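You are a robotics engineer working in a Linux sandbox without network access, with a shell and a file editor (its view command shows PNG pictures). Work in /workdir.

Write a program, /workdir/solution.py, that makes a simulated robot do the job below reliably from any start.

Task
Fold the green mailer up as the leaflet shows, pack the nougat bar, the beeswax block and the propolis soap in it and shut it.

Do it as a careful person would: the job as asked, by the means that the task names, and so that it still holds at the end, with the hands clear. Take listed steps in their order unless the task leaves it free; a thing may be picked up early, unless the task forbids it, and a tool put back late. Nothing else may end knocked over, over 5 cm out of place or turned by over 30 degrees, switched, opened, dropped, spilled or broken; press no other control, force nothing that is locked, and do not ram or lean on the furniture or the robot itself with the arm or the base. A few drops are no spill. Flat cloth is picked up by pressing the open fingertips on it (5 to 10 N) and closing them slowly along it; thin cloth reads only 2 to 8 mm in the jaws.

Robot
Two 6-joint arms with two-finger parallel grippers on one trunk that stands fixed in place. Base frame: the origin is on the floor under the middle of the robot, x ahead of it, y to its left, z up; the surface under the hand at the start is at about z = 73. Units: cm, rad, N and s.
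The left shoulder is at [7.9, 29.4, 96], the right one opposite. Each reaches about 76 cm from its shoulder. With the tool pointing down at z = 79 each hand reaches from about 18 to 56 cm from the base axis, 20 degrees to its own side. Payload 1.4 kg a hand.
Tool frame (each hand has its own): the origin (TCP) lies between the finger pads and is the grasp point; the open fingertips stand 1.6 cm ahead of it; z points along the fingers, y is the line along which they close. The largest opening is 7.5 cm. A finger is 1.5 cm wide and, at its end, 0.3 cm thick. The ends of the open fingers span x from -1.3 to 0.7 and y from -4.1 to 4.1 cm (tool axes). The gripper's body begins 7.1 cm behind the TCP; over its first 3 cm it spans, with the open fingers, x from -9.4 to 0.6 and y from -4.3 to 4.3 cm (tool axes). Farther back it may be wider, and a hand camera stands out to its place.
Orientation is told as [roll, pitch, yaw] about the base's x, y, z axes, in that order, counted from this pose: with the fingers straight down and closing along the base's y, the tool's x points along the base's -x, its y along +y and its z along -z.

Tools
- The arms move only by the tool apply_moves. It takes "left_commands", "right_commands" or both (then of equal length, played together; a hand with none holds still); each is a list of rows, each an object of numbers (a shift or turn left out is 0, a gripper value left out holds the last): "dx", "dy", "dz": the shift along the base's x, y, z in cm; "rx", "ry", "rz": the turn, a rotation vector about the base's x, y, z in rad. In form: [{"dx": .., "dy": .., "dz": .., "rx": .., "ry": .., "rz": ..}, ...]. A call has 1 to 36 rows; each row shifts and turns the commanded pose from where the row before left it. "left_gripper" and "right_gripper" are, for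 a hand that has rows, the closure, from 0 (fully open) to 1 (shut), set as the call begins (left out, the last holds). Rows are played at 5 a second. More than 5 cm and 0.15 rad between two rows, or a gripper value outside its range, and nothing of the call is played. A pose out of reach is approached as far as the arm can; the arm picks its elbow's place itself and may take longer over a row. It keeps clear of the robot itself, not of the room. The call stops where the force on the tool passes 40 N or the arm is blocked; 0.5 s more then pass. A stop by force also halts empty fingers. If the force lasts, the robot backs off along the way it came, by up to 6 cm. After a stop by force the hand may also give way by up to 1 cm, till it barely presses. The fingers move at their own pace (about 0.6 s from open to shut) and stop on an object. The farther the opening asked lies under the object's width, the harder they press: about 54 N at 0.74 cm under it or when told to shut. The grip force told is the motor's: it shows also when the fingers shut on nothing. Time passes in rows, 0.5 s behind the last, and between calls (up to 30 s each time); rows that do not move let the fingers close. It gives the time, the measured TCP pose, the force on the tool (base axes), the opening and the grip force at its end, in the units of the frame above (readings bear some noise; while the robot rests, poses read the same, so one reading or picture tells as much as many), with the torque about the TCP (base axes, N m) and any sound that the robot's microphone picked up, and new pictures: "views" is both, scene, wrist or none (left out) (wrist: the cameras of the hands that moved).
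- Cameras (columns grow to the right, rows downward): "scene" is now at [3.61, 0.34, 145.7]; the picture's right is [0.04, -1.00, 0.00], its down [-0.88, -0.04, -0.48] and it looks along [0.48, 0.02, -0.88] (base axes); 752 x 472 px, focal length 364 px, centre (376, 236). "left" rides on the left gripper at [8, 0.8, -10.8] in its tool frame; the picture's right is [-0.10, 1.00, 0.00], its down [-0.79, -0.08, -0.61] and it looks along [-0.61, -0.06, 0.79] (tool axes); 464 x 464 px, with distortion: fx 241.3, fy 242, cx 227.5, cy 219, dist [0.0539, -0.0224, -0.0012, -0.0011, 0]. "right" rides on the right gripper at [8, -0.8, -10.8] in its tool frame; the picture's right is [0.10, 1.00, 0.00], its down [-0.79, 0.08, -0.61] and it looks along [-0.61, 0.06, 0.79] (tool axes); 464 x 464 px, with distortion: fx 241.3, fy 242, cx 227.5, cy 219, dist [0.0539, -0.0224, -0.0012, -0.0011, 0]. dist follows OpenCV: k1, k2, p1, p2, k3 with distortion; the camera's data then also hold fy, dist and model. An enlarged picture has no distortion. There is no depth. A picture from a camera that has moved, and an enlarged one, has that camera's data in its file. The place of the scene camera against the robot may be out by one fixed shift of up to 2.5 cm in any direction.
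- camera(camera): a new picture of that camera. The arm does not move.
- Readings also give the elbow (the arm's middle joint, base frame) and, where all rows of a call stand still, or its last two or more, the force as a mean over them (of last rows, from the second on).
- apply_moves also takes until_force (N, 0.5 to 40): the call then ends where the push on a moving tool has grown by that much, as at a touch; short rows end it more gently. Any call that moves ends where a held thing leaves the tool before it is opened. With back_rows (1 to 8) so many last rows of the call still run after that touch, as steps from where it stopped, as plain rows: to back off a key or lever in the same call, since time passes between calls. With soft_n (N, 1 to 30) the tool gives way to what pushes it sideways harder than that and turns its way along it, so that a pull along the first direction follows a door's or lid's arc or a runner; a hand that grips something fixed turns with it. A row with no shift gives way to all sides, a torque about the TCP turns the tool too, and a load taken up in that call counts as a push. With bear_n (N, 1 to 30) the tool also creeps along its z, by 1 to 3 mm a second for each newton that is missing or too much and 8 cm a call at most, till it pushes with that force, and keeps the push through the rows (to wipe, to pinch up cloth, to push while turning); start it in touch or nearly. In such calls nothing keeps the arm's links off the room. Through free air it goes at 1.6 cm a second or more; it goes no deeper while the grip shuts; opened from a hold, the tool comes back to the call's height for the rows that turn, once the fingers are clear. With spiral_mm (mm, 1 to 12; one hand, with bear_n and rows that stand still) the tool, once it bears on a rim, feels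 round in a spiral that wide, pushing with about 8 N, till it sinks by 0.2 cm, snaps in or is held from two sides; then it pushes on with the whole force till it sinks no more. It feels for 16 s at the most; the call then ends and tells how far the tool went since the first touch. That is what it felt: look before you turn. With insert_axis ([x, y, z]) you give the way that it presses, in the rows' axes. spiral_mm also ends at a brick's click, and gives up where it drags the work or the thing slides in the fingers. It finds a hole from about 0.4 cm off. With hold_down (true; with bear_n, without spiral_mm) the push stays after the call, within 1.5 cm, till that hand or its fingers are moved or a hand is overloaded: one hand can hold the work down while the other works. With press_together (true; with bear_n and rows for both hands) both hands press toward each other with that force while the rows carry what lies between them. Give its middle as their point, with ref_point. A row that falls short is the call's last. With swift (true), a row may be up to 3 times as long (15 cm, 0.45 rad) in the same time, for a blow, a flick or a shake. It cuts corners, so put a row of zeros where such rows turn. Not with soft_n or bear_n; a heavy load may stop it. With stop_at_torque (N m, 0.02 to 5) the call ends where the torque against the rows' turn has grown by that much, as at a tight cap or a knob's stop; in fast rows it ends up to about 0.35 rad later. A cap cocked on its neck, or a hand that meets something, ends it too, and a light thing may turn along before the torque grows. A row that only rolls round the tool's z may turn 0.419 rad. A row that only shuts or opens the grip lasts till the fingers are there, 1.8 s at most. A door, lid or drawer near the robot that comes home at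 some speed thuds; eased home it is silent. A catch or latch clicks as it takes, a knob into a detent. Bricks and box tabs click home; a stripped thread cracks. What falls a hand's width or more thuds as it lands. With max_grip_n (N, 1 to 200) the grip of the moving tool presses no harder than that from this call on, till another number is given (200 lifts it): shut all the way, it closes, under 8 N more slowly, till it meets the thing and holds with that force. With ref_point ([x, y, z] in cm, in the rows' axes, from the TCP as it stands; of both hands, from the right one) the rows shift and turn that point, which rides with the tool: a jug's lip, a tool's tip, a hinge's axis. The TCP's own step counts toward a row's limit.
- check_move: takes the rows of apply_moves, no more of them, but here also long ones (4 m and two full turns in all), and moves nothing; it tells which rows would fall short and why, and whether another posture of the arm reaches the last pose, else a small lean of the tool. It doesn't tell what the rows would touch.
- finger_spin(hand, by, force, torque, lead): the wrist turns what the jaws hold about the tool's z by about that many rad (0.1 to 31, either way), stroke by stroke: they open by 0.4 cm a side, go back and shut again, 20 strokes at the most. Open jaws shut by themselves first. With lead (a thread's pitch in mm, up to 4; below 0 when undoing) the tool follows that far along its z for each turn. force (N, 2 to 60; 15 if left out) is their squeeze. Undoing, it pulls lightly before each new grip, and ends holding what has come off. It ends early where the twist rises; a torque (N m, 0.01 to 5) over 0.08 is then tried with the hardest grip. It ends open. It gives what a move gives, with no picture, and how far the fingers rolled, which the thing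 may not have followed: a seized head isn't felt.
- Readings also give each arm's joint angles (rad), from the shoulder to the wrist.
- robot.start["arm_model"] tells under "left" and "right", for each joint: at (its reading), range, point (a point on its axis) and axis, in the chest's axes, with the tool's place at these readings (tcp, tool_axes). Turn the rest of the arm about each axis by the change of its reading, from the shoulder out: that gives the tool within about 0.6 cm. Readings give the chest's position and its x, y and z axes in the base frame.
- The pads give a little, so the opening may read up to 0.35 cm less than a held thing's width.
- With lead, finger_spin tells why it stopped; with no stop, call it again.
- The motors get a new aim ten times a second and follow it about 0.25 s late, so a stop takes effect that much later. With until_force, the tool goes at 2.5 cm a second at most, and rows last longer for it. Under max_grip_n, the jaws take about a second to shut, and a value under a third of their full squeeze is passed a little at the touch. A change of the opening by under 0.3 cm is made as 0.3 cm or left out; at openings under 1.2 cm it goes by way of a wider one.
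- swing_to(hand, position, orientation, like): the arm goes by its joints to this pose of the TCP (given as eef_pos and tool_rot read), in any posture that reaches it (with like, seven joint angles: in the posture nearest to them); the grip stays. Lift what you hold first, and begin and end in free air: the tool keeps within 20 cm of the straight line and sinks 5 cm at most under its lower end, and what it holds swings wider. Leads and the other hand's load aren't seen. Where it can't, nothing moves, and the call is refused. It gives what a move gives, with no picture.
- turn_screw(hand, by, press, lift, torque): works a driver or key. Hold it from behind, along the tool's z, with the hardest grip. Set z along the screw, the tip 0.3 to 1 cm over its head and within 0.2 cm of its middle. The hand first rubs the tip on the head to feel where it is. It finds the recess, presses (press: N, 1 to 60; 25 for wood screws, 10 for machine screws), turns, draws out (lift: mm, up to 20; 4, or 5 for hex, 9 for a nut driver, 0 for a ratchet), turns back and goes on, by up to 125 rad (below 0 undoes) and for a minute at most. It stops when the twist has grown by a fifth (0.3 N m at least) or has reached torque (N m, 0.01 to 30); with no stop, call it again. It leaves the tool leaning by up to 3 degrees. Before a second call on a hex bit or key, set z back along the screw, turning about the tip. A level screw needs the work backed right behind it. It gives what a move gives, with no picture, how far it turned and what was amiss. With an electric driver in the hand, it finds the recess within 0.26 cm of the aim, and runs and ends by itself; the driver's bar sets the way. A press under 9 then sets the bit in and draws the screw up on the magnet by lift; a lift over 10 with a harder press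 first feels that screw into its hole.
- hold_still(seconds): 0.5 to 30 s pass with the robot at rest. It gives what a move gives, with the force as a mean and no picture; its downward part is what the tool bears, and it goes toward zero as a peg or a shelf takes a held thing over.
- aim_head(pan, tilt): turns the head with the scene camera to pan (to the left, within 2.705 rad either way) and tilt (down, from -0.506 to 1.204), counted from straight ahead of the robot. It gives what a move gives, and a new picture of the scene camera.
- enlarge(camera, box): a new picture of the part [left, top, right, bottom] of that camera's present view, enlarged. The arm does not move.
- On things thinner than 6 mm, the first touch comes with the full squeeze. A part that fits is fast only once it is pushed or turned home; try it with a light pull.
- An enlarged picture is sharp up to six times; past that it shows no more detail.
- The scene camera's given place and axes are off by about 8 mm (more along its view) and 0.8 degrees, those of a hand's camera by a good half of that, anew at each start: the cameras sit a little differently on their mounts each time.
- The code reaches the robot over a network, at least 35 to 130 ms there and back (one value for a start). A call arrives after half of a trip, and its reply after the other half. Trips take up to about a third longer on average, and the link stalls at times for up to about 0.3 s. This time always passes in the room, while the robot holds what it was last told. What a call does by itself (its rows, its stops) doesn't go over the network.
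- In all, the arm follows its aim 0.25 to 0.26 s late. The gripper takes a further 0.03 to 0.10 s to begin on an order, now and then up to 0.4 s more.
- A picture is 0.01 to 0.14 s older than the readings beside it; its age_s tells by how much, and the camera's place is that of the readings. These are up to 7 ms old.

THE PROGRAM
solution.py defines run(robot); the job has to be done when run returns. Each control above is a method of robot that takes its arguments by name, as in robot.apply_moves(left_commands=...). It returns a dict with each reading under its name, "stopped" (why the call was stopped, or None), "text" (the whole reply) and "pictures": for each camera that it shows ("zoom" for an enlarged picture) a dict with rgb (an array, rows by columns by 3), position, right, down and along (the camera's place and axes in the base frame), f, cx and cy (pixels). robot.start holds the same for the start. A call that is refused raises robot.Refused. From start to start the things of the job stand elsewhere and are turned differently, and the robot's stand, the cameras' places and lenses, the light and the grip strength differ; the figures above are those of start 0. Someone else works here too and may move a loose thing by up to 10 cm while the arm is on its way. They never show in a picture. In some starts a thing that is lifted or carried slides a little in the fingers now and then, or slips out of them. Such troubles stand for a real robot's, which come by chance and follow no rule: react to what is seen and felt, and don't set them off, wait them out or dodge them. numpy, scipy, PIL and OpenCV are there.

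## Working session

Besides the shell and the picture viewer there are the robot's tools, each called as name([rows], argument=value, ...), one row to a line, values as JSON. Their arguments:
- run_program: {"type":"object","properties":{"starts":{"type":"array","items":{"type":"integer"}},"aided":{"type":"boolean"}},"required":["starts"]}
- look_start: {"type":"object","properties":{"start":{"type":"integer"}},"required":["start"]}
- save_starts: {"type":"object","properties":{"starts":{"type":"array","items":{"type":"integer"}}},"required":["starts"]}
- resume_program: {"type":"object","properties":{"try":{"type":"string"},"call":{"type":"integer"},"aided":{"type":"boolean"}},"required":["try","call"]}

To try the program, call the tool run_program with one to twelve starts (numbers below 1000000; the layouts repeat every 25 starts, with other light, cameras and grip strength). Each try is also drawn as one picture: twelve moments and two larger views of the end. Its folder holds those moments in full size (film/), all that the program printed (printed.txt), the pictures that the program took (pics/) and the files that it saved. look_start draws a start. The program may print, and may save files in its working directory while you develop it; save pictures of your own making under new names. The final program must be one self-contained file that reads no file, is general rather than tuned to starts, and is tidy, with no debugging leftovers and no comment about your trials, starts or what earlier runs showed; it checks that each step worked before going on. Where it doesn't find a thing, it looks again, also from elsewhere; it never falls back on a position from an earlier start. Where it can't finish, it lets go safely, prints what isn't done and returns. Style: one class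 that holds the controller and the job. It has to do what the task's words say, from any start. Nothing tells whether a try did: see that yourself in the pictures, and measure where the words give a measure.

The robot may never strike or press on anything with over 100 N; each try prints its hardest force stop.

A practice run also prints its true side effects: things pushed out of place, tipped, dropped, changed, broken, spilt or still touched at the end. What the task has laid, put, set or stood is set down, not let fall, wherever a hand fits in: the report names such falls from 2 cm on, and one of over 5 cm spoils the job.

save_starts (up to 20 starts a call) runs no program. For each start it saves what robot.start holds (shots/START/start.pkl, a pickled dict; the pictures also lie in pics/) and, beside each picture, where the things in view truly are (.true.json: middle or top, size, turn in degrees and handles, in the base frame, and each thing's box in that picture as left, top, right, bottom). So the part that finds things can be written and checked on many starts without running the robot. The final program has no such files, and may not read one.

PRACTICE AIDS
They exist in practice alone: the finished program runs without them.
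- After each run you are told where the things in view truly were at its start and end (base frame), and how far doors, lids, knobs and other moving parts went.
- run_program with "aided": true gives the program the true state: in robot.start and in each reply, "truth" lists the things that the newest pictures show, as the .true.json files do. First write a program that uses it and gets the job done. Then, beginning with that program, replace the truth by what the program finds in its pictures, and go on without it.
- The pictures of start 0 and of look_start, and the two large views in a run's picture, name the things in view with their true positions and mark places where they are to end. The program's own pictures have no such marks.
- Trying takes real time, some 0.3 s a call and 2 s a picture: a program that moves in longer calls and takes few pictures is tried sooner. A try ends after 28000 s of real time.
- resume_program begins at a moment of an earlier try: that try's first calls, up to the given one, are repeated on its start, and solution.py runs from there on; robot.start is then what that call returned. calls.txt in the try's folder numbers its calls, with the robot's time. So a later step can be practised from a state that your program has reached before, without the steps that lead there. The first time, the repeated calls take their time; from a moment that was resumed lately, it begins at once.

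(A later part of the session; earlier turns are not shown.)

```bash
cd /workdir && wc -l src/* && cat src/a_head.py src/b_motion.py
```

```text
   184 src/a_head.py
   195 src/b_motion.py
   482 src/c_vision.py
   173 src/d_goods.py
   472 src/e_fold.py
   344 src/f_shut.py
    21 src/x_collect.py
   124 src/x_dev.py
     4 src/y_run.py
  1999 total
"""Fold a one-piece mailer, pack three goods in it and shut it.

Lengths are in cm, forces in N and angles in degrees (joint angles and rotation
vectors in rad). Hand poses are given in a work frame that stands on the table
under the middle of the mailer's floor: u to the robot's right, v away from the
robot, z up. They are written for the right hand and mirrored for the left one.
"""
import re
from collections import namedtuple
from functools import partial
from itertools import groupby, islice, permutations, product

import cv2
import numpy as np
from scipy.ndimage import map_coordinates
from scipy.optimize import least_squares

RAD = np.pi / 180
UP = np.array([0.0, 0.0, 1.0])
TABLE = 73.0

RIGHT, LEFT = 1, -1
SIDES = (RIGHT, LEFT)
HAND = {RIGHT: "right", LEFT: "left"}
JOINTS = [0, 1, 3, 4, 5, 6]
JOINT_STIFFNESS = np.array([25000, 35000, 35000, 1600, 1280, 1280.0])  # N cm / rad
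FULL_OPENING = 7.5
FULL_GRIP = 200
GENTLE_GRIP = 4
FINGERTIP = 1.8
ROW = ("dx", "dy", "dz", "rx", "ry", "rz")

# The blank, laid flat: u along the front wall, v toward the lid.
CARD = 0.28
HALF_DEPTH = 4.65
WALL_HEIGHT = 4.94
LID_LENGTH = 8.97
WING_HINGE = 7.21
PLACE = ("x", "y", "yaw")
FOLD_LINE = -3.2  # v at which the hands work on the sideways blank
LID_PLACE = 39.3  # x of the box at which the hands reach its open lid best
HELD_WALL = 75  # the front wall's angle while a hand holds it

# Spots on small panels: under a fingertip these slide and turn more easily than large ones.
DRAG_SPOTS = [(side * u, v, 0) for side in SIDES
              for u, v in ((9.8, -6.8), (9.8, 6.8), (11, 0), (16, 0), (9.1, 14.8), (4.8, 20.4))]

# Waypoints from which the hand cameras look at the flat blank.
STATIONS = [(13, -4, 13, 10, -10, -90), (13, -2, 5, 55, 0, -90), (12, 0, 7, 40, 0, 0), (11, -2, 9, 15, 0, 0),
            (12, 0, 11, 10, 0, -130), (13, 2, 6, 0, -25, -90), (12, -2, 5, 12, 0, -90), (12, 0, 5, 30, 0, -90),
            (12, 2, 7, 22, -25, 0), (14, 0, 9, 62, 0, -90), (14, 2, 9, 0, -40, -90)]

# The goods' sizes, and their tints: log(G/R), log(B/G) and the least log brightness, all over the wood's.
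GOODS = {"nougat bar": (9.5, 2.7, 1.7), "beeswax block": (5.6, 3.4, 1.7), "propolis soap": (5.4, 3.6, 1.8)}
TINTS = {
    "nougat bar": [(0.26, 0.33, -0.25)],
    "beeswax block": [(0.05, -0.64, -1.3), (0.08, -0.19, 0.05)],  # The second is that of its gloss.
    "propolis soap": [(-0.20, -0.21, -1.1)],
}
CARD_COLOUR = 0.69

Pose = namedtuple("Pose", "place axes wrench", defaults=[np.zeros(6)])
Frame = namedtuple("Frame", "origin axes")
Panel = namedtuple("Panel", "name parent hinge outward outline")
Good = namedtuple("Good", "x y yaw size")
Fit = namedtuple("Fit", "good area share")
Grasp = namedtuple("Grasp", "side turn pitch roll width")
View = namedtuple("View", "place axes lens colour green")


def sin(angle):
    return np.sin(angle * RAD)


def cos(angle):
    return np.cos(angle * RAD)


def wrap(angle, period=360):
    return (angle + period / 2) % period - period / 2


def unit(vectors):
    return vectors / (np.linalg.norm(vectors, axis=-1, keepdims=True) + 1e-12)


def rotation(vector):
    return cv2.Rodrigues(np.asarray(vector, float))[0]


def rotation_vector(matrix):
    return cv2.Rodrigues(np.ascontiguousarray(matrix))[0].ravel()


def squared_up(axes):
    left, _, right = np.linalg.svd(np.array(axes, float).T)
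    return left @ right


def table_frame(x, y, yaw):
    return Frame(np.array([x, y, TABLE]), rotation(UP * yaw * RAD))


def shifted(pose, by):
    return pose._replace(place=pose.place + by)


def swung(pose, centre, axis, angle):
    """The pose turned about a line."""
    turn = rotation(axis * angle * RAD)
    return pose._replace(place=centre + turn @ (pose.place - centre), axes=turn @ pose.axes)


def blank_panels():
    """The panels of the blank, each after the one that it hangs on."""
    def whole(half):
        return half + [(-u, v) for u, v in half[::-1]]

    notch = [(0.3, -8.38), (0.8, -8.68), (1.1, -9.45)]
    panels = [
        ("floor", None, (0, 0), (0, 1), whole([(8.32, -4.65), (8.32, 4.65)])),
        ("front", "floor", (0, -4.65), (0, -1), whole(notch + [(8, -9.45), (8, -4.65)])),
        ("back", "floor", (0, 4.65), (0, 1), whole([(8, 4.65), (8, 9.45)])),
        ("lid", "back", (0, 9.45), (0, 1), whole([(7.21, 9.45), (7.21, 18.42)])),
        ("flap", "lid", (0, 18.42), (0, 1),
         whole([(6.8, 18.42), (6.8, 20.4), (6.55, 21.4), (6, 22.1), (5.3, 22.5), (4.5, 22.65)])),
    ]
    ear = [(8, 4.9), (11.95, 4.9), (12.3, 5.25), (12.3, 7.7), (9.8, 9.2), (8, 9.3)]
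    wing = [(7.21, 9.65), (7.8, 9.72), (8.4, 10.05), (9.2, 10.7), (10.2, 11.95),
            (11.16, 13.65), (11.16, 16.6), (7.21, 17.98)]
    for side, hand in HAND.items():
        for name, parent, hinge, outline in (
            ("front ear", "front", 8, [(u, -v) for u, v in ear[::-1]]),
            ("back ear", "back", 8, ear),
            ("outer", "floor", 8.32, [(8.32, -4.7), (13.12, -4.8), (13.12, 4.8), (8.32, 4.7)]),
            ("top", f"{hand} outer", 13.12, [(13.12, -4.4), (13.82, -4.4), (13.82, 4.4), (13.12, 4.4)]),
            ("inner", f"{hand} top", 13.82, [(13.82, -4.4), (18.45, -4.1), (18.45, 4.1), (13.82, 4.4)]),
            ("wing", "lid", 7.21, wing),
        ):
            outline = [(side * u, v) for u, v in outline[::side]]
            panels.append((f"{hand} {name}", parent, (side * hinge, 0), (side, 0), outline))
    return [Panel(name, parent, np.array([*hinge, 0.0]), np.array([*outward, 0.0]),
                  np.array([(u, v, 0.0) for u, v in outline]))
            for name, parent, hinge, outward, outline in panels]


class Failure(Exception):
    """A step did not work."""


class MailerJob:
    def __init__(self, robot):
        self.robot = robot
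        self.reading = robot.start
        self.arms = {side: robot.start["arm_model"][HAND[side]] for side in SIDES}
        self.tool_axes = {side: squared_up(self.arms[side]["tool_axes"]) for side in SIDES}
        self.chest = np.array(robot.start["chest position"], float)
        # Per arm: joint offsets, base shift, camera shift and camera turn.
        self.arm_error = {side: np.zeros(15) for side in SIDES}
        self.scene_error = np.zeros(6)
        self.overview = self.scene_given = None
        self.backdrop = np.zeros((1, 1), np.uint8)
        self.sightings = []
        self.touches = []
        # Per hand: the pose from which the robot counts its rows, and the pose that is truly meant.
        self.sent = {side: self.read_pose(side) for side in SIDES}
        self.aim = {side: self.true_pose(side) for side in SIDES}
        self.opening = dict.fromkeys(SIDES, FULL_OPENING)
        # The nearest x at which there is known to be table, and the x of the work place.
        self.table_edge, self.home = 0.0, 40.0
        self.frame = table_frame(self.home, 0, -90)
        self.panels = blank_panels()
        self.sample_blank()
        # The mailer as last seen: its place and the angle of every crease.
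        self.box = dict.fromkeys(["x", "y", "yaw"] + [panel.name for panel in self.panels[1:]], 0.0)
        # The hand that the front wall faces while the mailer lies sideways, else 0.
        self.front_side = 0
        self.locked = set()
        self.goods = {}
        self.packed = {}
        self.held = None
        self.heard = []
        self.todo = ["fold the mailer"] + [f"pack the {name}" for name in GOODS] + ["shut the mailer"]

    # ------------------------------------------------------------------ arms

    def read(self, side, name):
        return self.reading[f"{HAND[side]}_{name}"]

    def joints(self, side):
        return np.array(self.read(side, "joint angles"), float)[JOINTS]

    def forward(self, side, joints):
        """The tool's place and axes and the Jacobian at these joint angles."""
        arm = self.arms[side]
        turn, shift, points, axes = np.eye(3), self.chest, [], []
        for angle, j in zip(joints, JOINTS):
            points.append(turn @ arm["point"][j] + shift)
            axes.append(unit(turn @ arm["axis"][j]))
            step = rotation(axes[-1] * (angle - arm["at"][j]))
            turn, shift = step @ turn, step @ (shift - points[-1]) + points[-1]
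        place = turn @ arm["tcp"] + shift
        return place, turn @ self.tool_axes[side], np.hstack([np.cross(axes, place - points), axes]).T

    def inverse(self, side, pose, joints):
        """The joint readings at which the tool truly has this pose, and by how much they miss it."""
        offsets, shift = self.arm_error[side][:6], self.arm_error[side][6:9]
        weight = np.array([1, 1, 1, 15, 15, 15.0])
        joints = joints + offsets
        for _ in range(40):
            place, axes, jacobian = self.forward(side, joints)
            miss = np.r_[pose.place - shift - place, rotation_vector(pose.axes @ axes.T)] * weight
            if np.abs(miss).max() < 0.01:
                break
            scaled = jacobian * weight[:, None]
            joints = joints + np.clip(np.linalg.solve(scaled.T @ scaled + np.eye(6), scaled.T @ miss), -0.3, 0.3)
        return joints - offsets, np.abs(miss).max()

    def posture(self, side, pose):
        """Joint angles for a pose, found from the middle of the ranges, and their room to the limits."""
        joints, miss = self.inverse(side, pose, np.array([0, 0.3, 1.3, 0.9, 1.57, 0]))
        limits = np.array(self.arms[side]["range"])[JOINTS]
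        room = np.minimum(joints - limits[:, 0], limits[:, 1] - joints).min() / RAD
        return joints, room if miss < 0.05 else -90

    def room(self, side, poses):
        return min(self.posture(side, pose)[1] for pose in poses)

    def read_pose(self, side):
        roll, pitch, yaw = self.read(side, "tool_rot")
        axes = rotation([0, 0, yaw]) @ rotation([0, pitch, 0]) @ rotation([roll, 0, 0])
        return Pose(np.array(self.read(side, "eef_pos"), float), axes @ np.diag([-1.0, 1, -1]))

    def true_pose(self, side):
        error, joints = self.arm_error[side], self.joints(side)
        place, axes, _ = self.forward(side, joints + error[:6])
        return Pose(place + error[6:9] + self.read_pose(side).place - self.forward(side, joints)[0], axes)

    def point(self, u, v, z, frame=None):
        origin, axes = frame or self.frame
        return origin + axes @ [u, v, z]

    def at(self, side, u, v, z, out=0, away=0, cam=-90, finger=0, push=(0, 0, 0), frame=None):
        """The pose with the fingertips at (u, v, z), pushing with a force.

        The hand leans `out` along u and `away` along v, and its camera points to the
        azimuth `cam`. With open jaws, `finger` is the offset of the finger that is meant.
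        """
        frame = frame or self.frame
        along = -unit(np.array([side * np.tan(out * RAD), np.tan(away * RAD), 1]))
        across = np.array([side * cos(cam), sin(cam), 0])
        across = unit(across - along * (across @ along))
        axes = frame.axes @ np.array([across, np.cross(along, across), along]).T
        lever = axes @ [0.15, side * finger, FINGERTIP]
        force = frame.axes @ (np.array(push, float) * [side, 1, 1])
        return Pose(self.point(side * u, v, z, frame) - lever, axes, np.r_[force, np.cross(lever, force)])

    def tip(self, side):
        """Where the fingertips are, as (u, v, z)."""
        place, axes, _ = self.true_pose(side)
        return self.frame.axes.T @ (place + axes @ [0.15, 0, FINGERTIP] - self.frame.origin) * [side, 1, 1]

    def plan(self, paths, step, rows):
        """Rows of shifts and turns along the paths. The soft joints are led by as much as the push needs."""
        def stretch(side):
            return 1 / max(np.sin(joints[side][2]), 0.25)

        sent, joints = dict(self.sent), {side: self.joints(side) for side in paths}
        plans = {side: [] for side in paths}
        for k in range(max(map(len, paths.values()))):
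            legs, needed = {}, []
            for side, path in paths.items():
                pose, before = path[min(k, len(path) - 1)], stretch(side)
                joints[side] = self.inverse(side, pose, joints[side])[0]
                lead = pose.wrench @ self.forward(side, joints[side])[2] / JOINT_STIFFNESS
                place, axes, _ = self.forward(side, joints[side] + lead)
                shift, turn = place - sent[side].place, rotation_vector(axes @ sent[side].axes.T)
                legs[side], sent[side] = np.r_[shift, turn], Pose(place, axes)
                # A nearly straight arm keeps to its readings only while it moves slowly.
                needed += [np.linalg.norm(shift) / step, np.linalg.norm(turn) / 0.13, 10 * abs(stretch(side) - before)]
            count = max(rows, int(np.ceil(max(needed) - 0.02)))
            for side, leg in legs.items():
                plans[side] += [leg / count] * count
        return plans

    @staticmethod
    def commands(plans):
        return {f"{HAND[side]}_commands": [dict(zip(ROW, map(float, row))) for row in plan]
                for side, plan in plans.items()}

    def play(self, plans, **options):
        """Play the rows and keep track of the commanded poses. False if they were cut short."""
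        for first in range(0, max(map(len, plans.values())), 36):
            part = {side: plan[first:first + 36] for side, plan in plans.items()}
            self.reading = self.robot.apply_moves(**self.commands(part), **options)
            self.heard.append(str(self.reading.get("heard")))
            short = dict(re.findall(r"(left|right) hand out of reach[^:]*: row (\d+)", self.reading["text"]))
            played = min(map(int, short.values()), default=36)
            for side in SIDES:
                for row in part.get(side, [])[:played]:
                    self.sent[side] = Pose(self.sent[side].place + row[:3], rotation(row[3:]) @ self.sent[side].axes)
                if self.reading["stopped"] or HAND[side] in short:
                    self.sent[side] = self.read_pose(side)
            if self.reading["stopped"] or short:
                return False
        return True

    def move(self, paths, jaws=None, grip=None, step=3.0, rows=1, carrying=False, **options):
        """Take the hands through their poses, together. `jaws` are openings, set at the outset."""
        paths = {side: path if isinstance(path, list) else [path] for side, path in paths.items()}
        if grip is not None:
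            options["max_grip_n"] = grip
        if jaws is not None:
            for side, opening in (jaws if isinstance(jaws, dict) else dict.fromkeys(paths, jaws)).items():
                if grip is not None or abs(opening - self.opening[side]) > 0.3:
                    self.opening[side] = opening
                    options[f"{HAND[side]}_gripper"] = float(np.clip(1 - opening / FULL_OPENING, 0, 1))
        ends, rest = {side: path[-1] for side, path in paths.items()}, paths
        for _ in range(3):
            if self.play(self.plan(rest, step, rows), **options):
                break
            stopped = self.reading["stopped"]
            if stopped and (carrying or "held thing" not in stopped):
                self.aim.update({side: self.true_pose(side) for side in paths})
                raise Failure(f"a move was stopped ({stopped})")
            # A stop also takes the push off a hand that stood still.
            rest = {side: [self.aim[side]] for side in SIDES if stopped} | {
                side: self.way_ahead(side, path) for side, path in rest.items()}
            options, rows = {}, 2
        else:
            if max(self.gap(side, pose) for side, pose in ends.items()) > 3:
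                self.aim.update({side: self.true_pose(side) for side in paths})
                raise Failure("a hand did not get where it should")
        self.aim.update(ends)

    def way_ahead(self, side, path):
        """What is left of a path after the waypoint that is nearest to the hand."""
        nearest = int(np.argmin([self.gap(side, pose) for pose in path]))
        return path[min(nearest + 1, len(path) - 1):]

    def gap(self, side, pose):
        place, axes, _ = self.true_pose(side)
        return np.linalg.norm(place - pose.place) + 10 * np.linalg.norm(rotation_vector(axes @ pose.axes.T))

    def go(self, side, *waypoints, **options):
        """Move one hand through waypoints that are given as for `at`."""
        self.move({side: [self.at(side, *waypoint) for waypoint in waypoints]}, **options)

    def set_jaws(self, side, opening, grip=FULL_GRIP, rows=3):
        self.move({side: self.aim[side]}, jaws=opening, grip=grip, rows=rows)

    def swing_path(self, side, goal):
        """A straight way to the goal on which the hand turns as its joints allow."""
        start, end = self.joints(side), self.posture(side, goal)[0]
        path = []
        for share in (0.25, 0.5, 0.75):
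            axes = self.forward(side, start + (end - start) * share + self.arm_error[side][:6])[1]
            path.append(Pose(self.aim[side].place + (goal.place - self.aim[side].place) * share, axes))
        return path + [goal]

    def swing(self, goals, **options):
        self.move({side: self.swing_path(side, goal) for side, goal in goals.items()}, step=4, **options)

    def reachable(self, paths):
        """Whether the robot can follow the paths without meeting a limit or itself."""
        plans = {side: [np.sum(list(same), axis=0) for _, same in groupby(plan, key=id)]
                 for side, plan in self.plan(paths, 1e3, 1).items()}
        return "short by" not in self.robot.check_move(**self.commands(plans))["text"]

    def stand_aside(self):
        """Both hands far out, where the head camera sees the whole table."""
        frame = table_frame(31, 0, -90)
        self.swing({side: self.at(side, 41, 0, 17, 5, frame=frame) for side in SIDES}, jaws=0, grip=FULL_GRIP)

    def ready(self, *sides, **options):
        """The hands beside the mailer, out of the camera's way."""
        frame = table_frame(37, 0, -90)
        self.swing({side: self.at(side, 25, 0, 12, 20, -5, -70, frame=frame) for side in sides}, **options)
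```

```bash
cd /workdir && cat src/f_shut.py src/y_run.py
```

```text
    # ---------------------------------------------------------------- packing

    def in_box(self, name):
        """The good's place (u, v, turn) on the box's floor, or None."""
        good = self.find_good(self.mailer_view(), name, self.frame.origin[:2], (10, 16), 0.5)
        if good is None:
            return None
        u, v, _ = self.frame.axes.T @ ([good.x, good.y, TABLE] - self.frame.origin)
        return (u, v, wrap(good.yaw - self.box["yaw"], 180)) if abs(u) < 7 and abs(v) < 4 else None

    def nudge_back(self, side):
        """Spread the jaws in front of the bar, which slides it to the back wall."""
        self.go(side, (0.5, -2, 3.2, 15, 0, 0), jaws=1)
        self.go(side, (0, -2, 0.9, 15, 0, 0))
        self.go(side, (0, -0.7, 0.9, 15, 0, 0), jaws=4.4, rows=4)
        self.set_jaws(side, 3)

    def pack(self, name):
        self.centre_box()
        self.locate_good(name)
        grasp = self.approach(name, for_packing=True)
        if grasp is None:
            self.park(name)
            grasp = self.approach(name, for_packing=True)
        if grasp is None:
            raise Failure(f"the {name} cannot be taken well")
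        side, good, is_bar = grasp.side, self.goods[name], not self.packed
        taken = [np.sign(u) for u, _, _ in list(self.packed.values())[1:]]
        u, v = (0, 1) if is_bar else (3.4 * side * (-taken[0] if taken else side), -1)

        def over(u, v, z):
            x, y, _ = self.point(side * u, v, 0)
            return np.array([x, y, side * wrap(self.box["yaw"] + 90)]), z

        start, (beside, _) = np.array([good.x, good.y, grasp.turn]), over(19, v - 1, 0)
        way = [(start + (beside - start) * share, 3) for share in (0.25, 0.5, 0.75, 1)]
        way += [over(15, v - 1, 6.8), over(u, v, 6.8), over(u, v, 2)]
        self.take(name, grasp)
        self.carry_good(name, grasp, [self.grasp_pose(grasp, *spot) for spot in way])
        self.carry_good(name, grasp, self.grasp_pose(grasp, *over(u, v, 0.85)), step=0.6)
        self.release(0.5)
        self.withdraw(side, 2.4)
        if is_bar:
            self.nudge_back(side)
        self.go(side, (u + 1, -1, 8, 15, 0, 0), (18, -3, 12, 25, 0, -20))
        self.ready(side)
        self.look()
        place = self.in_box(name)
        if place is not None:
            self.packed[name] = place

    def pack_goods(self):
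        for name in GOODS:
            self.repeat(lambda: self.pack(name), lambda: name in self.packed, self.look, tries=4)
            self.todo.remove(f"pack the {name}")

    # ---------------------------------------------------------------- the lid

    def lid_frame(self, lid, flap=None):
        """A frame on the lid's hinge with z along the lid, or the like on the flap's hinge."""
        origin, axes = self.point(0, HALF_DEPTH, WALL_HEIGHT), self.frame.axes @ rotation([lid * RAD, 0, 0])
        if flap is None:
            return Frame(origin, axes)
        return Frame(origin + LID_LENGTH * axes[:, 2], axes @ rotation([flap * RAD, 0, 0]))

    def on_wing(self, side, lid, wing, out, reach, height, back=0):
        """The pose of jaws round a wing, `reach` from its crease and `height` up the lid."""
        frame = self.lid_frame(lid)
        pose = self.at(side, WING_HINGE + reach + back * sin(out), 0, height + back * cos(out), out, 0, 0, frame=frame)
        return swung(pose, self.point(side * WING_HINGE, 0, 0, frame), frame.axes[:, 2], -side * wing)

    def fold_lid_parts(self):
        """Fold both wings and the flap far in, each while the other hand holds the lid by a wing."""
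        def holding(side, lid, wing, back=0):
            return self.on_wing(side, lid, wing, 70, 1.5, 5.2, back)

        def folding(side, lid, wing, off=0):
            return self.on_wing(side, lid, wing, 38, 2 + off, 5)

        def on_flap(lid, flap, back=0, u=3.5):
            return self.at(LEFT, u + back * sin(50), 0, 1.8 + back * cos(50), 50, 0, 0, frame=self.lid_frame(lid, flap))

        def overfold(side):
            self.move({side: [folding(side, -8, wing) for wing in (0, 30, 60, 90, 120, 143)]})
            self.move({side: [folding(side, -8, wing) for wing in (120, 95, 68)]})

        self.centre_box((1.4, 1.8, 4))
        lid, left, right = self.box["lid"], self.box["left wing"], self.box["right wing"]
        self.swing({LEFT: self.on_wing(LEFT, lid, left, 62, 7.5, 5.2), RIGHT: folding(RIGHT, -8, right, 7)},
                   jaws=4, grip=FULL_GRIP)
        self.check_place(1.5)
        self.move({LEFT: holding(LEFT, lid, left)})
        self.set_jaws(LEFT, 0, rows=4)
        self.move({LEFT: holding(LEFT, -8, 0)})
        self.move({RIGHT: folding(RIGHT, -8, right)})
        self.set_jaws(RIGHT, 0, rows=4)
        overfold(RIGHT)
        self.set_jaws(RIGHT, 2)
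        self.move({RIGHT: holding(RIGHT, -8, 68)})
        self.set_jaws(RIGHT, 0)
        self.move({RIGHT: holding(RIGHT, -8, 55)})
        self.set_jaws(LEFT, 2)
        self.move({LEFT: folding(LEFT, -8, 0)})
        self.set_jaws(LEFT, 0)
        overfold(LEFT)
        self.set_jaws(LEFT, 2.5)
        self.move({LEFT: [folding(LEFT, -8, 68, 5), folding(LEFT, -8, 30, 7), on_flap(-8, 0, u=14), on_flap(-8, 0, u=9)]})
        self.move({LEFT: on_flap(-8, 0)}, jaws=4)
        self.set_jaws(LEFT, 0, rows=4)
        for stages in (((-15, 20, 55), (-25, 50, 55), (-32, 80, 55), (-35, 103, 55)),
                       ((-25, 80, 55), (-10, 55, 60), (0, 52, 68))):
            self.move({RIGHT: [holding(RIGHT, lid, wing) for lid, _, wing in stages],
                       LEFT: [on_flap(lid, flap) for lid, flap, _ in stages]})
        self.move({RIGHT: holding(RIGHT, 0, 68), LEFT: on_flap(0, 52)}, jaws=2.5, rows=3)
        self.move({RIGHT: holding(RIGHT, 0, 68, 6), LEFT: on_flap(0, 52, 7)})
        self.move({side: self.at(side, 17, -2, 12, 25, -10) for side in SIDES}, jaws=0)
        self.box.update({"lid": -12, "flap": 50, "left wing": 68, "right wing": 68})
        self.look_at_open_lid()

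    def look_at_open_lid(self):
        self.look({"lid": (-40, 30), "flap": (0, 90), "left wing": (0, 100), "right wing": (0, 100)})

    def crease_lid(self):
        def creased():
            return min(self.box["left wing"], self.box["right wing"]) > 50 and self.box["flap"] > 35

        self.repeat(self.fold_lid_parts, creased, self.look_at_open_lid)

    def look_from_side(self, **expected):
        """From above, a lid looks alike at two angles; the left hand's camera sees it from the side."""
        self.box.update(expected)
        self.swing({LEFT: self.at(LEFT, 19, -4, 10, 50)}, jaws=0, grip=FULL_GRIP)
        seen, _ = self.track(self.hand_view(LEFT)[0], self.box, {"lid": (-30, 93), "flap": (40, 115)})
        self.ready(LEFT)
        self.look(lid=seen["lid"], flap=seen["flap"])

    @staticmethod
    def lid_profile(lid, flap):
        """In the (v, z) plane: the flap's hinge, and the directions along and out of the lid and the flap."""
        along, outward = (np.array([(-sin(a), cos(a)) for a in (lid, lid + flap)]),
                          np.array([(cos(a), sin(a)) for a in (lid, lid + flap)]))
        return np.array([HALF_DEPTH, WALL_HEIGHT]) + LID_LENGTH * along[0], along, outward

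    def paddle(self, side, lid, u, off=0.0):
        """The pose of open jaws with the lower finger against a wing and the upper one on the flap.

        The harder the lid resists, the nearer to its crease the flap is pushed, so that it does not fold away.
        """
        hinge, along, outward = self.lid_profile(lid, np.interp(lid, (-5, 35), (55, 66)))
        v, z = hinge + np.interp(lid, (-3, 18, 35), (3, 1.9, 1.5)) * along[1] + (0.4 + off) * outward[1]
        pose = self.at(side, u - 5.6 * cos(50), v, z, 50, 0, -90, 2.8)
        return swung(pose, self.point(0, v, z), self.frame.axes[:, 0], np.interp(lid, (-20, 0, 18, 58), (-13, 0, 0, 40)))

    def lower_lid(self, squeeze):
        """Both hands squeeze the wings in and bring the lid down till the wings are inside the walls."""
        def both(*stages, **options):
            self.move({side: [self.paddle(side, *stage) for stage in stages] for side in SIDES}, **options)

        start = self.box["lid"]
        self.swing({side: self.paddle(side, start, 16, 1.2) for side in SIDES}, jaws=5.6, grip=FULL_GRIP)
        both((start, 10.5, 1.2))
        self.check_place(1.5)
        both((start, 8, 1), (start, squeeze, 0.5), step=0.7)
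        both(*((lid, squeeze) for lid in (-3, 6, 18, 30) if lid > start), (42, 7), step=0.7)
        self.move({RIGHT: [self.paddle(RIGHT, 42, 8, 1), self.paddle(RIGHT, 42, 14, 2),
                           self.at(RIGHT, 12, -2, 15, 35, -5, -50)]}, step=1.5)
        self.box.update({"flap": 72, "left wing": 92, "right wing": 85})
        self.check_place(2, {"lid": (-15, 45)}, lid=33)
        if self.box["lid"] < 19:
            raise Failure("the lid did not come down")

    def wedge(self, lid, flap, reach=2.9, gap=0.0, opening=4.4, effort=17.0, down=2.0, bias=0.0):
        """The pose of the right jaws astride the flap's crease.

        The front finger is on the flap, `reach` from its crease; the back one is `gap` off the lid.
        """
        hinge, along, outward = self.lid_profile(lid, flap)
        front = hinge + reach * along[1] + 0.1 * outward[1]
        rise = (hinge - front) @ outward[0] + 0.3 + gap
        span = rise * outward[0] - np.sqrt(opening ** 2 - rise ** 2) * along[0]
        force = -effort * RAD * min(flap - 50, 0.47 * flap + 5) / reach * outward[1] - down * outward[0] + [bias, 0]
        return self.at(RIGHT, 1.5, *front, 22, -np.arctan2(span[1], span[0]) / RAD, 0, opening / 2, (0, *force))

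    def backstop(self, force=0.0, v=5.25):
        """The pose of the left fingers behind the back wall."""
        return self.at(LEFT, -0.5, v, 4, 55, 5, push=(0, -force, 0))

    def straddle_flap(self, lid, flap):
        above = shifted(self.wedge(lid, flap, 3.1, 1.3, 5.4, 0, 0), UP * 3.5)
        self.move({RIGHT: [self.at(RIGHT, 10, -3, 15, 28, -5, -10), above]}, jaws=5.4)
        self.move({RIGHT: self.wedge(lid, flap + 4, 3.1, 1.3, 5.4, down=1)}, step=1)

    def take_over_lid(self):
        """The right jaws take the lid from the left ones, which are then free."""
        lid = np.clip(self.box["lid"], 30, 45)
        self.straddle_flap(lid, 72)
        self.move({RIGHT: [self.wedge(*angles) for angles in np.linspace((lid + 2, 78), (47, 82), 3)],
                   LEFT: [self.paddle(LEFT, angle, u) for angle, u in ((42, 7), (45, 7), (49, 7.3))]},
                  jaws={RIGHT: 4.4}, step=0.5)
        self.move({LEFT: [self.paddle(LEFT, 49, 8, 1), self.paddle(LEFT, 49, 14, 2), self.at(LEFT, 13, 7, 8, 55)]})

    def catch_lid(self):
        """Take a lid that stands half shut with its flap outside, and raise it if it is too low."""
        if self.box["lid"] > 55:
            hinge, along, _ = self.lid_profile(self.box["lid"], self.box["flap"])
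            v = min(hinge[0] + 3.2 * along[1, 0], -6.2)
            self.swing({RIGHT: self.at(RIGHT, 13, v, 5, 60)}, jaws=0, grip=FULL_GRIP)
            self.go(RIGHT, (10, v, 2, 60), (3, v, 2, 60), (3, -5.6, 10.2, 60), (11, -5.6, 10.2, 60), step=1.5)
            self.ready(RIGHT)
            self.look_from_side(lid=50)
        self.swing({RIGHT: self.at(RIGHT, 15, -3, 15, 28, -5, -40), LEFT: self.at(LEFT, 13, 7, 8, 55)})
        lid, flap = self.box["lid"], max(self.box["flap"], 52)
        self.straddle_flap(lid, flap)
        self.move({RIGHT: [self.wedge(*angles) for angles in np.linspace((lid, flap + 8), (47, 82), 3)]},
                  jaws=4.4, step=0.5)

    def tuck_flap(self):
        """Bend the flap far in while the lid is still high, then take both down behind the front wall."""
        self.move({LEFT: [self.at(LEFT, 9, 7.5, 5, 55, 5), self.backstop(v=6.5)]}, jaws=0)
        self.move({LEFT: self.backstop()}, step=1)
        bias, lift, brace = 0.0, 0.0, 0.0
        for stage in ((47, 84, 2.9, 0.2, 4.4), (48, 94, 2.9, 0.1, 4.4), (50, 105, 2.9, 0, 4.4, 17, 2.5),
                      (51, 117, 2.9, -0.2, 3.7, 17, 3.5), (55, 120, 2.9, -0.3, 3.7, 17, 4.5),
                      (61, 118, 2.9, -0.5, 3.7, 17, 4.5), (67, 114, 2.7, -0.6, 3.7, 15, 4.5),
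                      (73, 107, 2.2, -0.6, 3.7, 10, 4.5), (79, 97, 1.7, -0.6, 3.7, 3, 4)):
            pose = self.wedge(*stage, bias=bias)
            push = max(pose.wrench[:3] @ self.frame.axes[:, 1], 0)
            self.move({RIGHT: shifted(pose, UP * lift), LEFT: self.backstop(0.85 * push + brace)},
                      jaws={RIGHT: stage[4]}, rows=4)
            _, ahead, high = self.frame.axes.T @ (self.true_pose(RIGHT).place - pose.place)
            bias, lift = bias - 2 * ahead, np.clip(lift - 0.7 * high, -0.4, 0.8)
            brace += 1.5 * self.frame.axes[:, 1] @ (self.true_pose(LEFT).place - self.backstop().place)
        # The front finger leaves the flap, and the back one takes the lid the rest of the way.
        self.move({RIGHT: [self.at(RIGHT, 1.5, v, z, 22, -12, 0, 3) for v, z in ((-6.4, 5.1), (-7, 3.7))],
                   LEFT: self.backstop(v=6.5)}, jaws={RIGHT: 6}, rows=3)
        self.move({RIGHT: self.at(RIGHT, 2, -7.5, 11, 22, -12, 0, 3), LEFT: self.at(LEFT, 14, 7, 8, 55)})
        self.move({RIGHT: self.at(RIGHT, 15, -2, 14, 45, -10, -30), LEFT: self.at(LEFT, 20, 2, 12, 40)})
        self.look_from_side(lid=85, flap=90)

    def press_lid(self):
        slant = 20, -10, -30
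        self.swing({RIGHT: self.at(RIGHT, 2, -3, 12, *slant)}, jaws=0, grip=FULL_GRIP)
        self.go(RIGHT, (0, -3, 8.5, *slant))
        self.go(RIGHT, (0, -3.2, 5.3, *slant), (0, -3.2, 4.6, *slant), step=0.7)
        self.go(RIGHT, (0, -3, 8, *slant), (15, -2, 12, 45, -10))
        self.ready(RIGHT)
        self.look_from_side(lid=90, flap=90)

    def flap_is_in(self):
        return self.box["lid"] > 62 and self.box["lid"] + self.box["flap"] > 160

    def shut_lid(self):
        def close():
            if self.box["lid"] < 20:
                self.look_at_open_lid()
                self.crease_lid()
                self.centre_box((1.8, 2.5, 6))
            if self.box["lid"] < 40:
                self.lower_lid(next(squeezes))
                self.take_over_lid()
                self.tuck_flap()
            elif not self.flap_is_in():
                self.catch_lid()
                self.tuck_flap()
            if self.flap_is_in():
                self.press_lid()

        squeezes = iter((6.75, 6.4, 7, 6.6, 6.75))
        self.repeat(close, lambda: self.box["lid"] > 83 and self.flap_is_in(), self.look_from_side, tries=5)
        self.todo.remove("shut the mailer")

    # ---------------------------------------------------------------- the job

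    def check_place(self, limit, ranges=None, **expected):
        """Look again, and fail if the mailer is no longer where the hands expect it."""
        before = self.box_place()
        self.look(ranges, **expected)
        shift = wrap(self.box_place() - before)
        if np.hypot(*shift[:2]) + abs(shift[2]) / 6 > limit:
            raise Failure("the mailer has moved")

    def withdraw(self, side, distance, spread=0):
        """Draw the hand back along its fingers, first leaning it by `spread` away from the other arm."""
        place, axes, _ = self.aim[side]
        leaned = swung(Pose(place, axes), place, np.array([1.0, 0, 0]), side * spread)
        self.move({side: [leaned] * bool(spread) + [shifted(leaned, -distance * axes[:, 2])]})

    def let_go(self):
        """Set down what is held, open the jaws and take both hands up and aside."""
        if self.held:
            self.attempt(self.put_back)
            self.held = None
        for side in SIDES:
            self.aim[side] = self.true_pose(side)
            self.attempt(partial(self.set_jaws, side, FULL_OPENING if self.read(side, "width") > 0.5 else 2.5))
        for side in sorted(SIDES, key=lambda side: -self.tip(side)[2]):
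            self.attempt(partial(self.withdraw, side, np.clip(11 - self.tip(side)[2], 0.1, 9), 7))
            self.attempt(partial(self.ready, side))

    def attempt(self, step):
        try:
            step()
        except (Failure, self.robot.Refused) as trouble:
            print(f"going on: {trouble}")

    def repeat(self, step, done, look_again, tries=3):
        """Do a step until its check holds; after trouble, let go and look again."""
        for _ in range(tries):
            if done():
                return
            try:
                step()
            except Failure as trouble:
                print(f"trying again: {trouble}")
                self.let_go()
                look_again()
        if not done():
            raise Failure("a step did not work after several tries")

    def survey(self):
        self.stand_aside()
        self.reading = self.robot.aim_head(pan=0, tilt=1.07)
        self.find_mailer()
        self.note_backdrop()
        self.table_edge = np.vstack(self.outlines(self.box))[:, 0].min()
        self.home = np.clip(self.table_edge + 7.5, 40, 41.5)
        self.calibrate(STATIONS[:6])

    def recalibrate(self):
        self.calibrate(STATIONS[6:])

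    def stages(self):
        return [self.survey, self.clear_table, self.lay_sideways, self.recalibrate, self.fold_ends,
                self.face_front, self.fold_ears_and_sides, self.lock_sides, self.pack_goods, self.crease_lid,
                self.shut_lid]

    def work(self):
        try:
            for stage in self.stages():
                stage()
        except (Failure, self.robot.Refused) as trouble:
            print(f"stopped: {trouble}; not done: {', '.join(self.todo)}")
            self.let_go()


def run(robot):
    MailerJob(robot).work()
```

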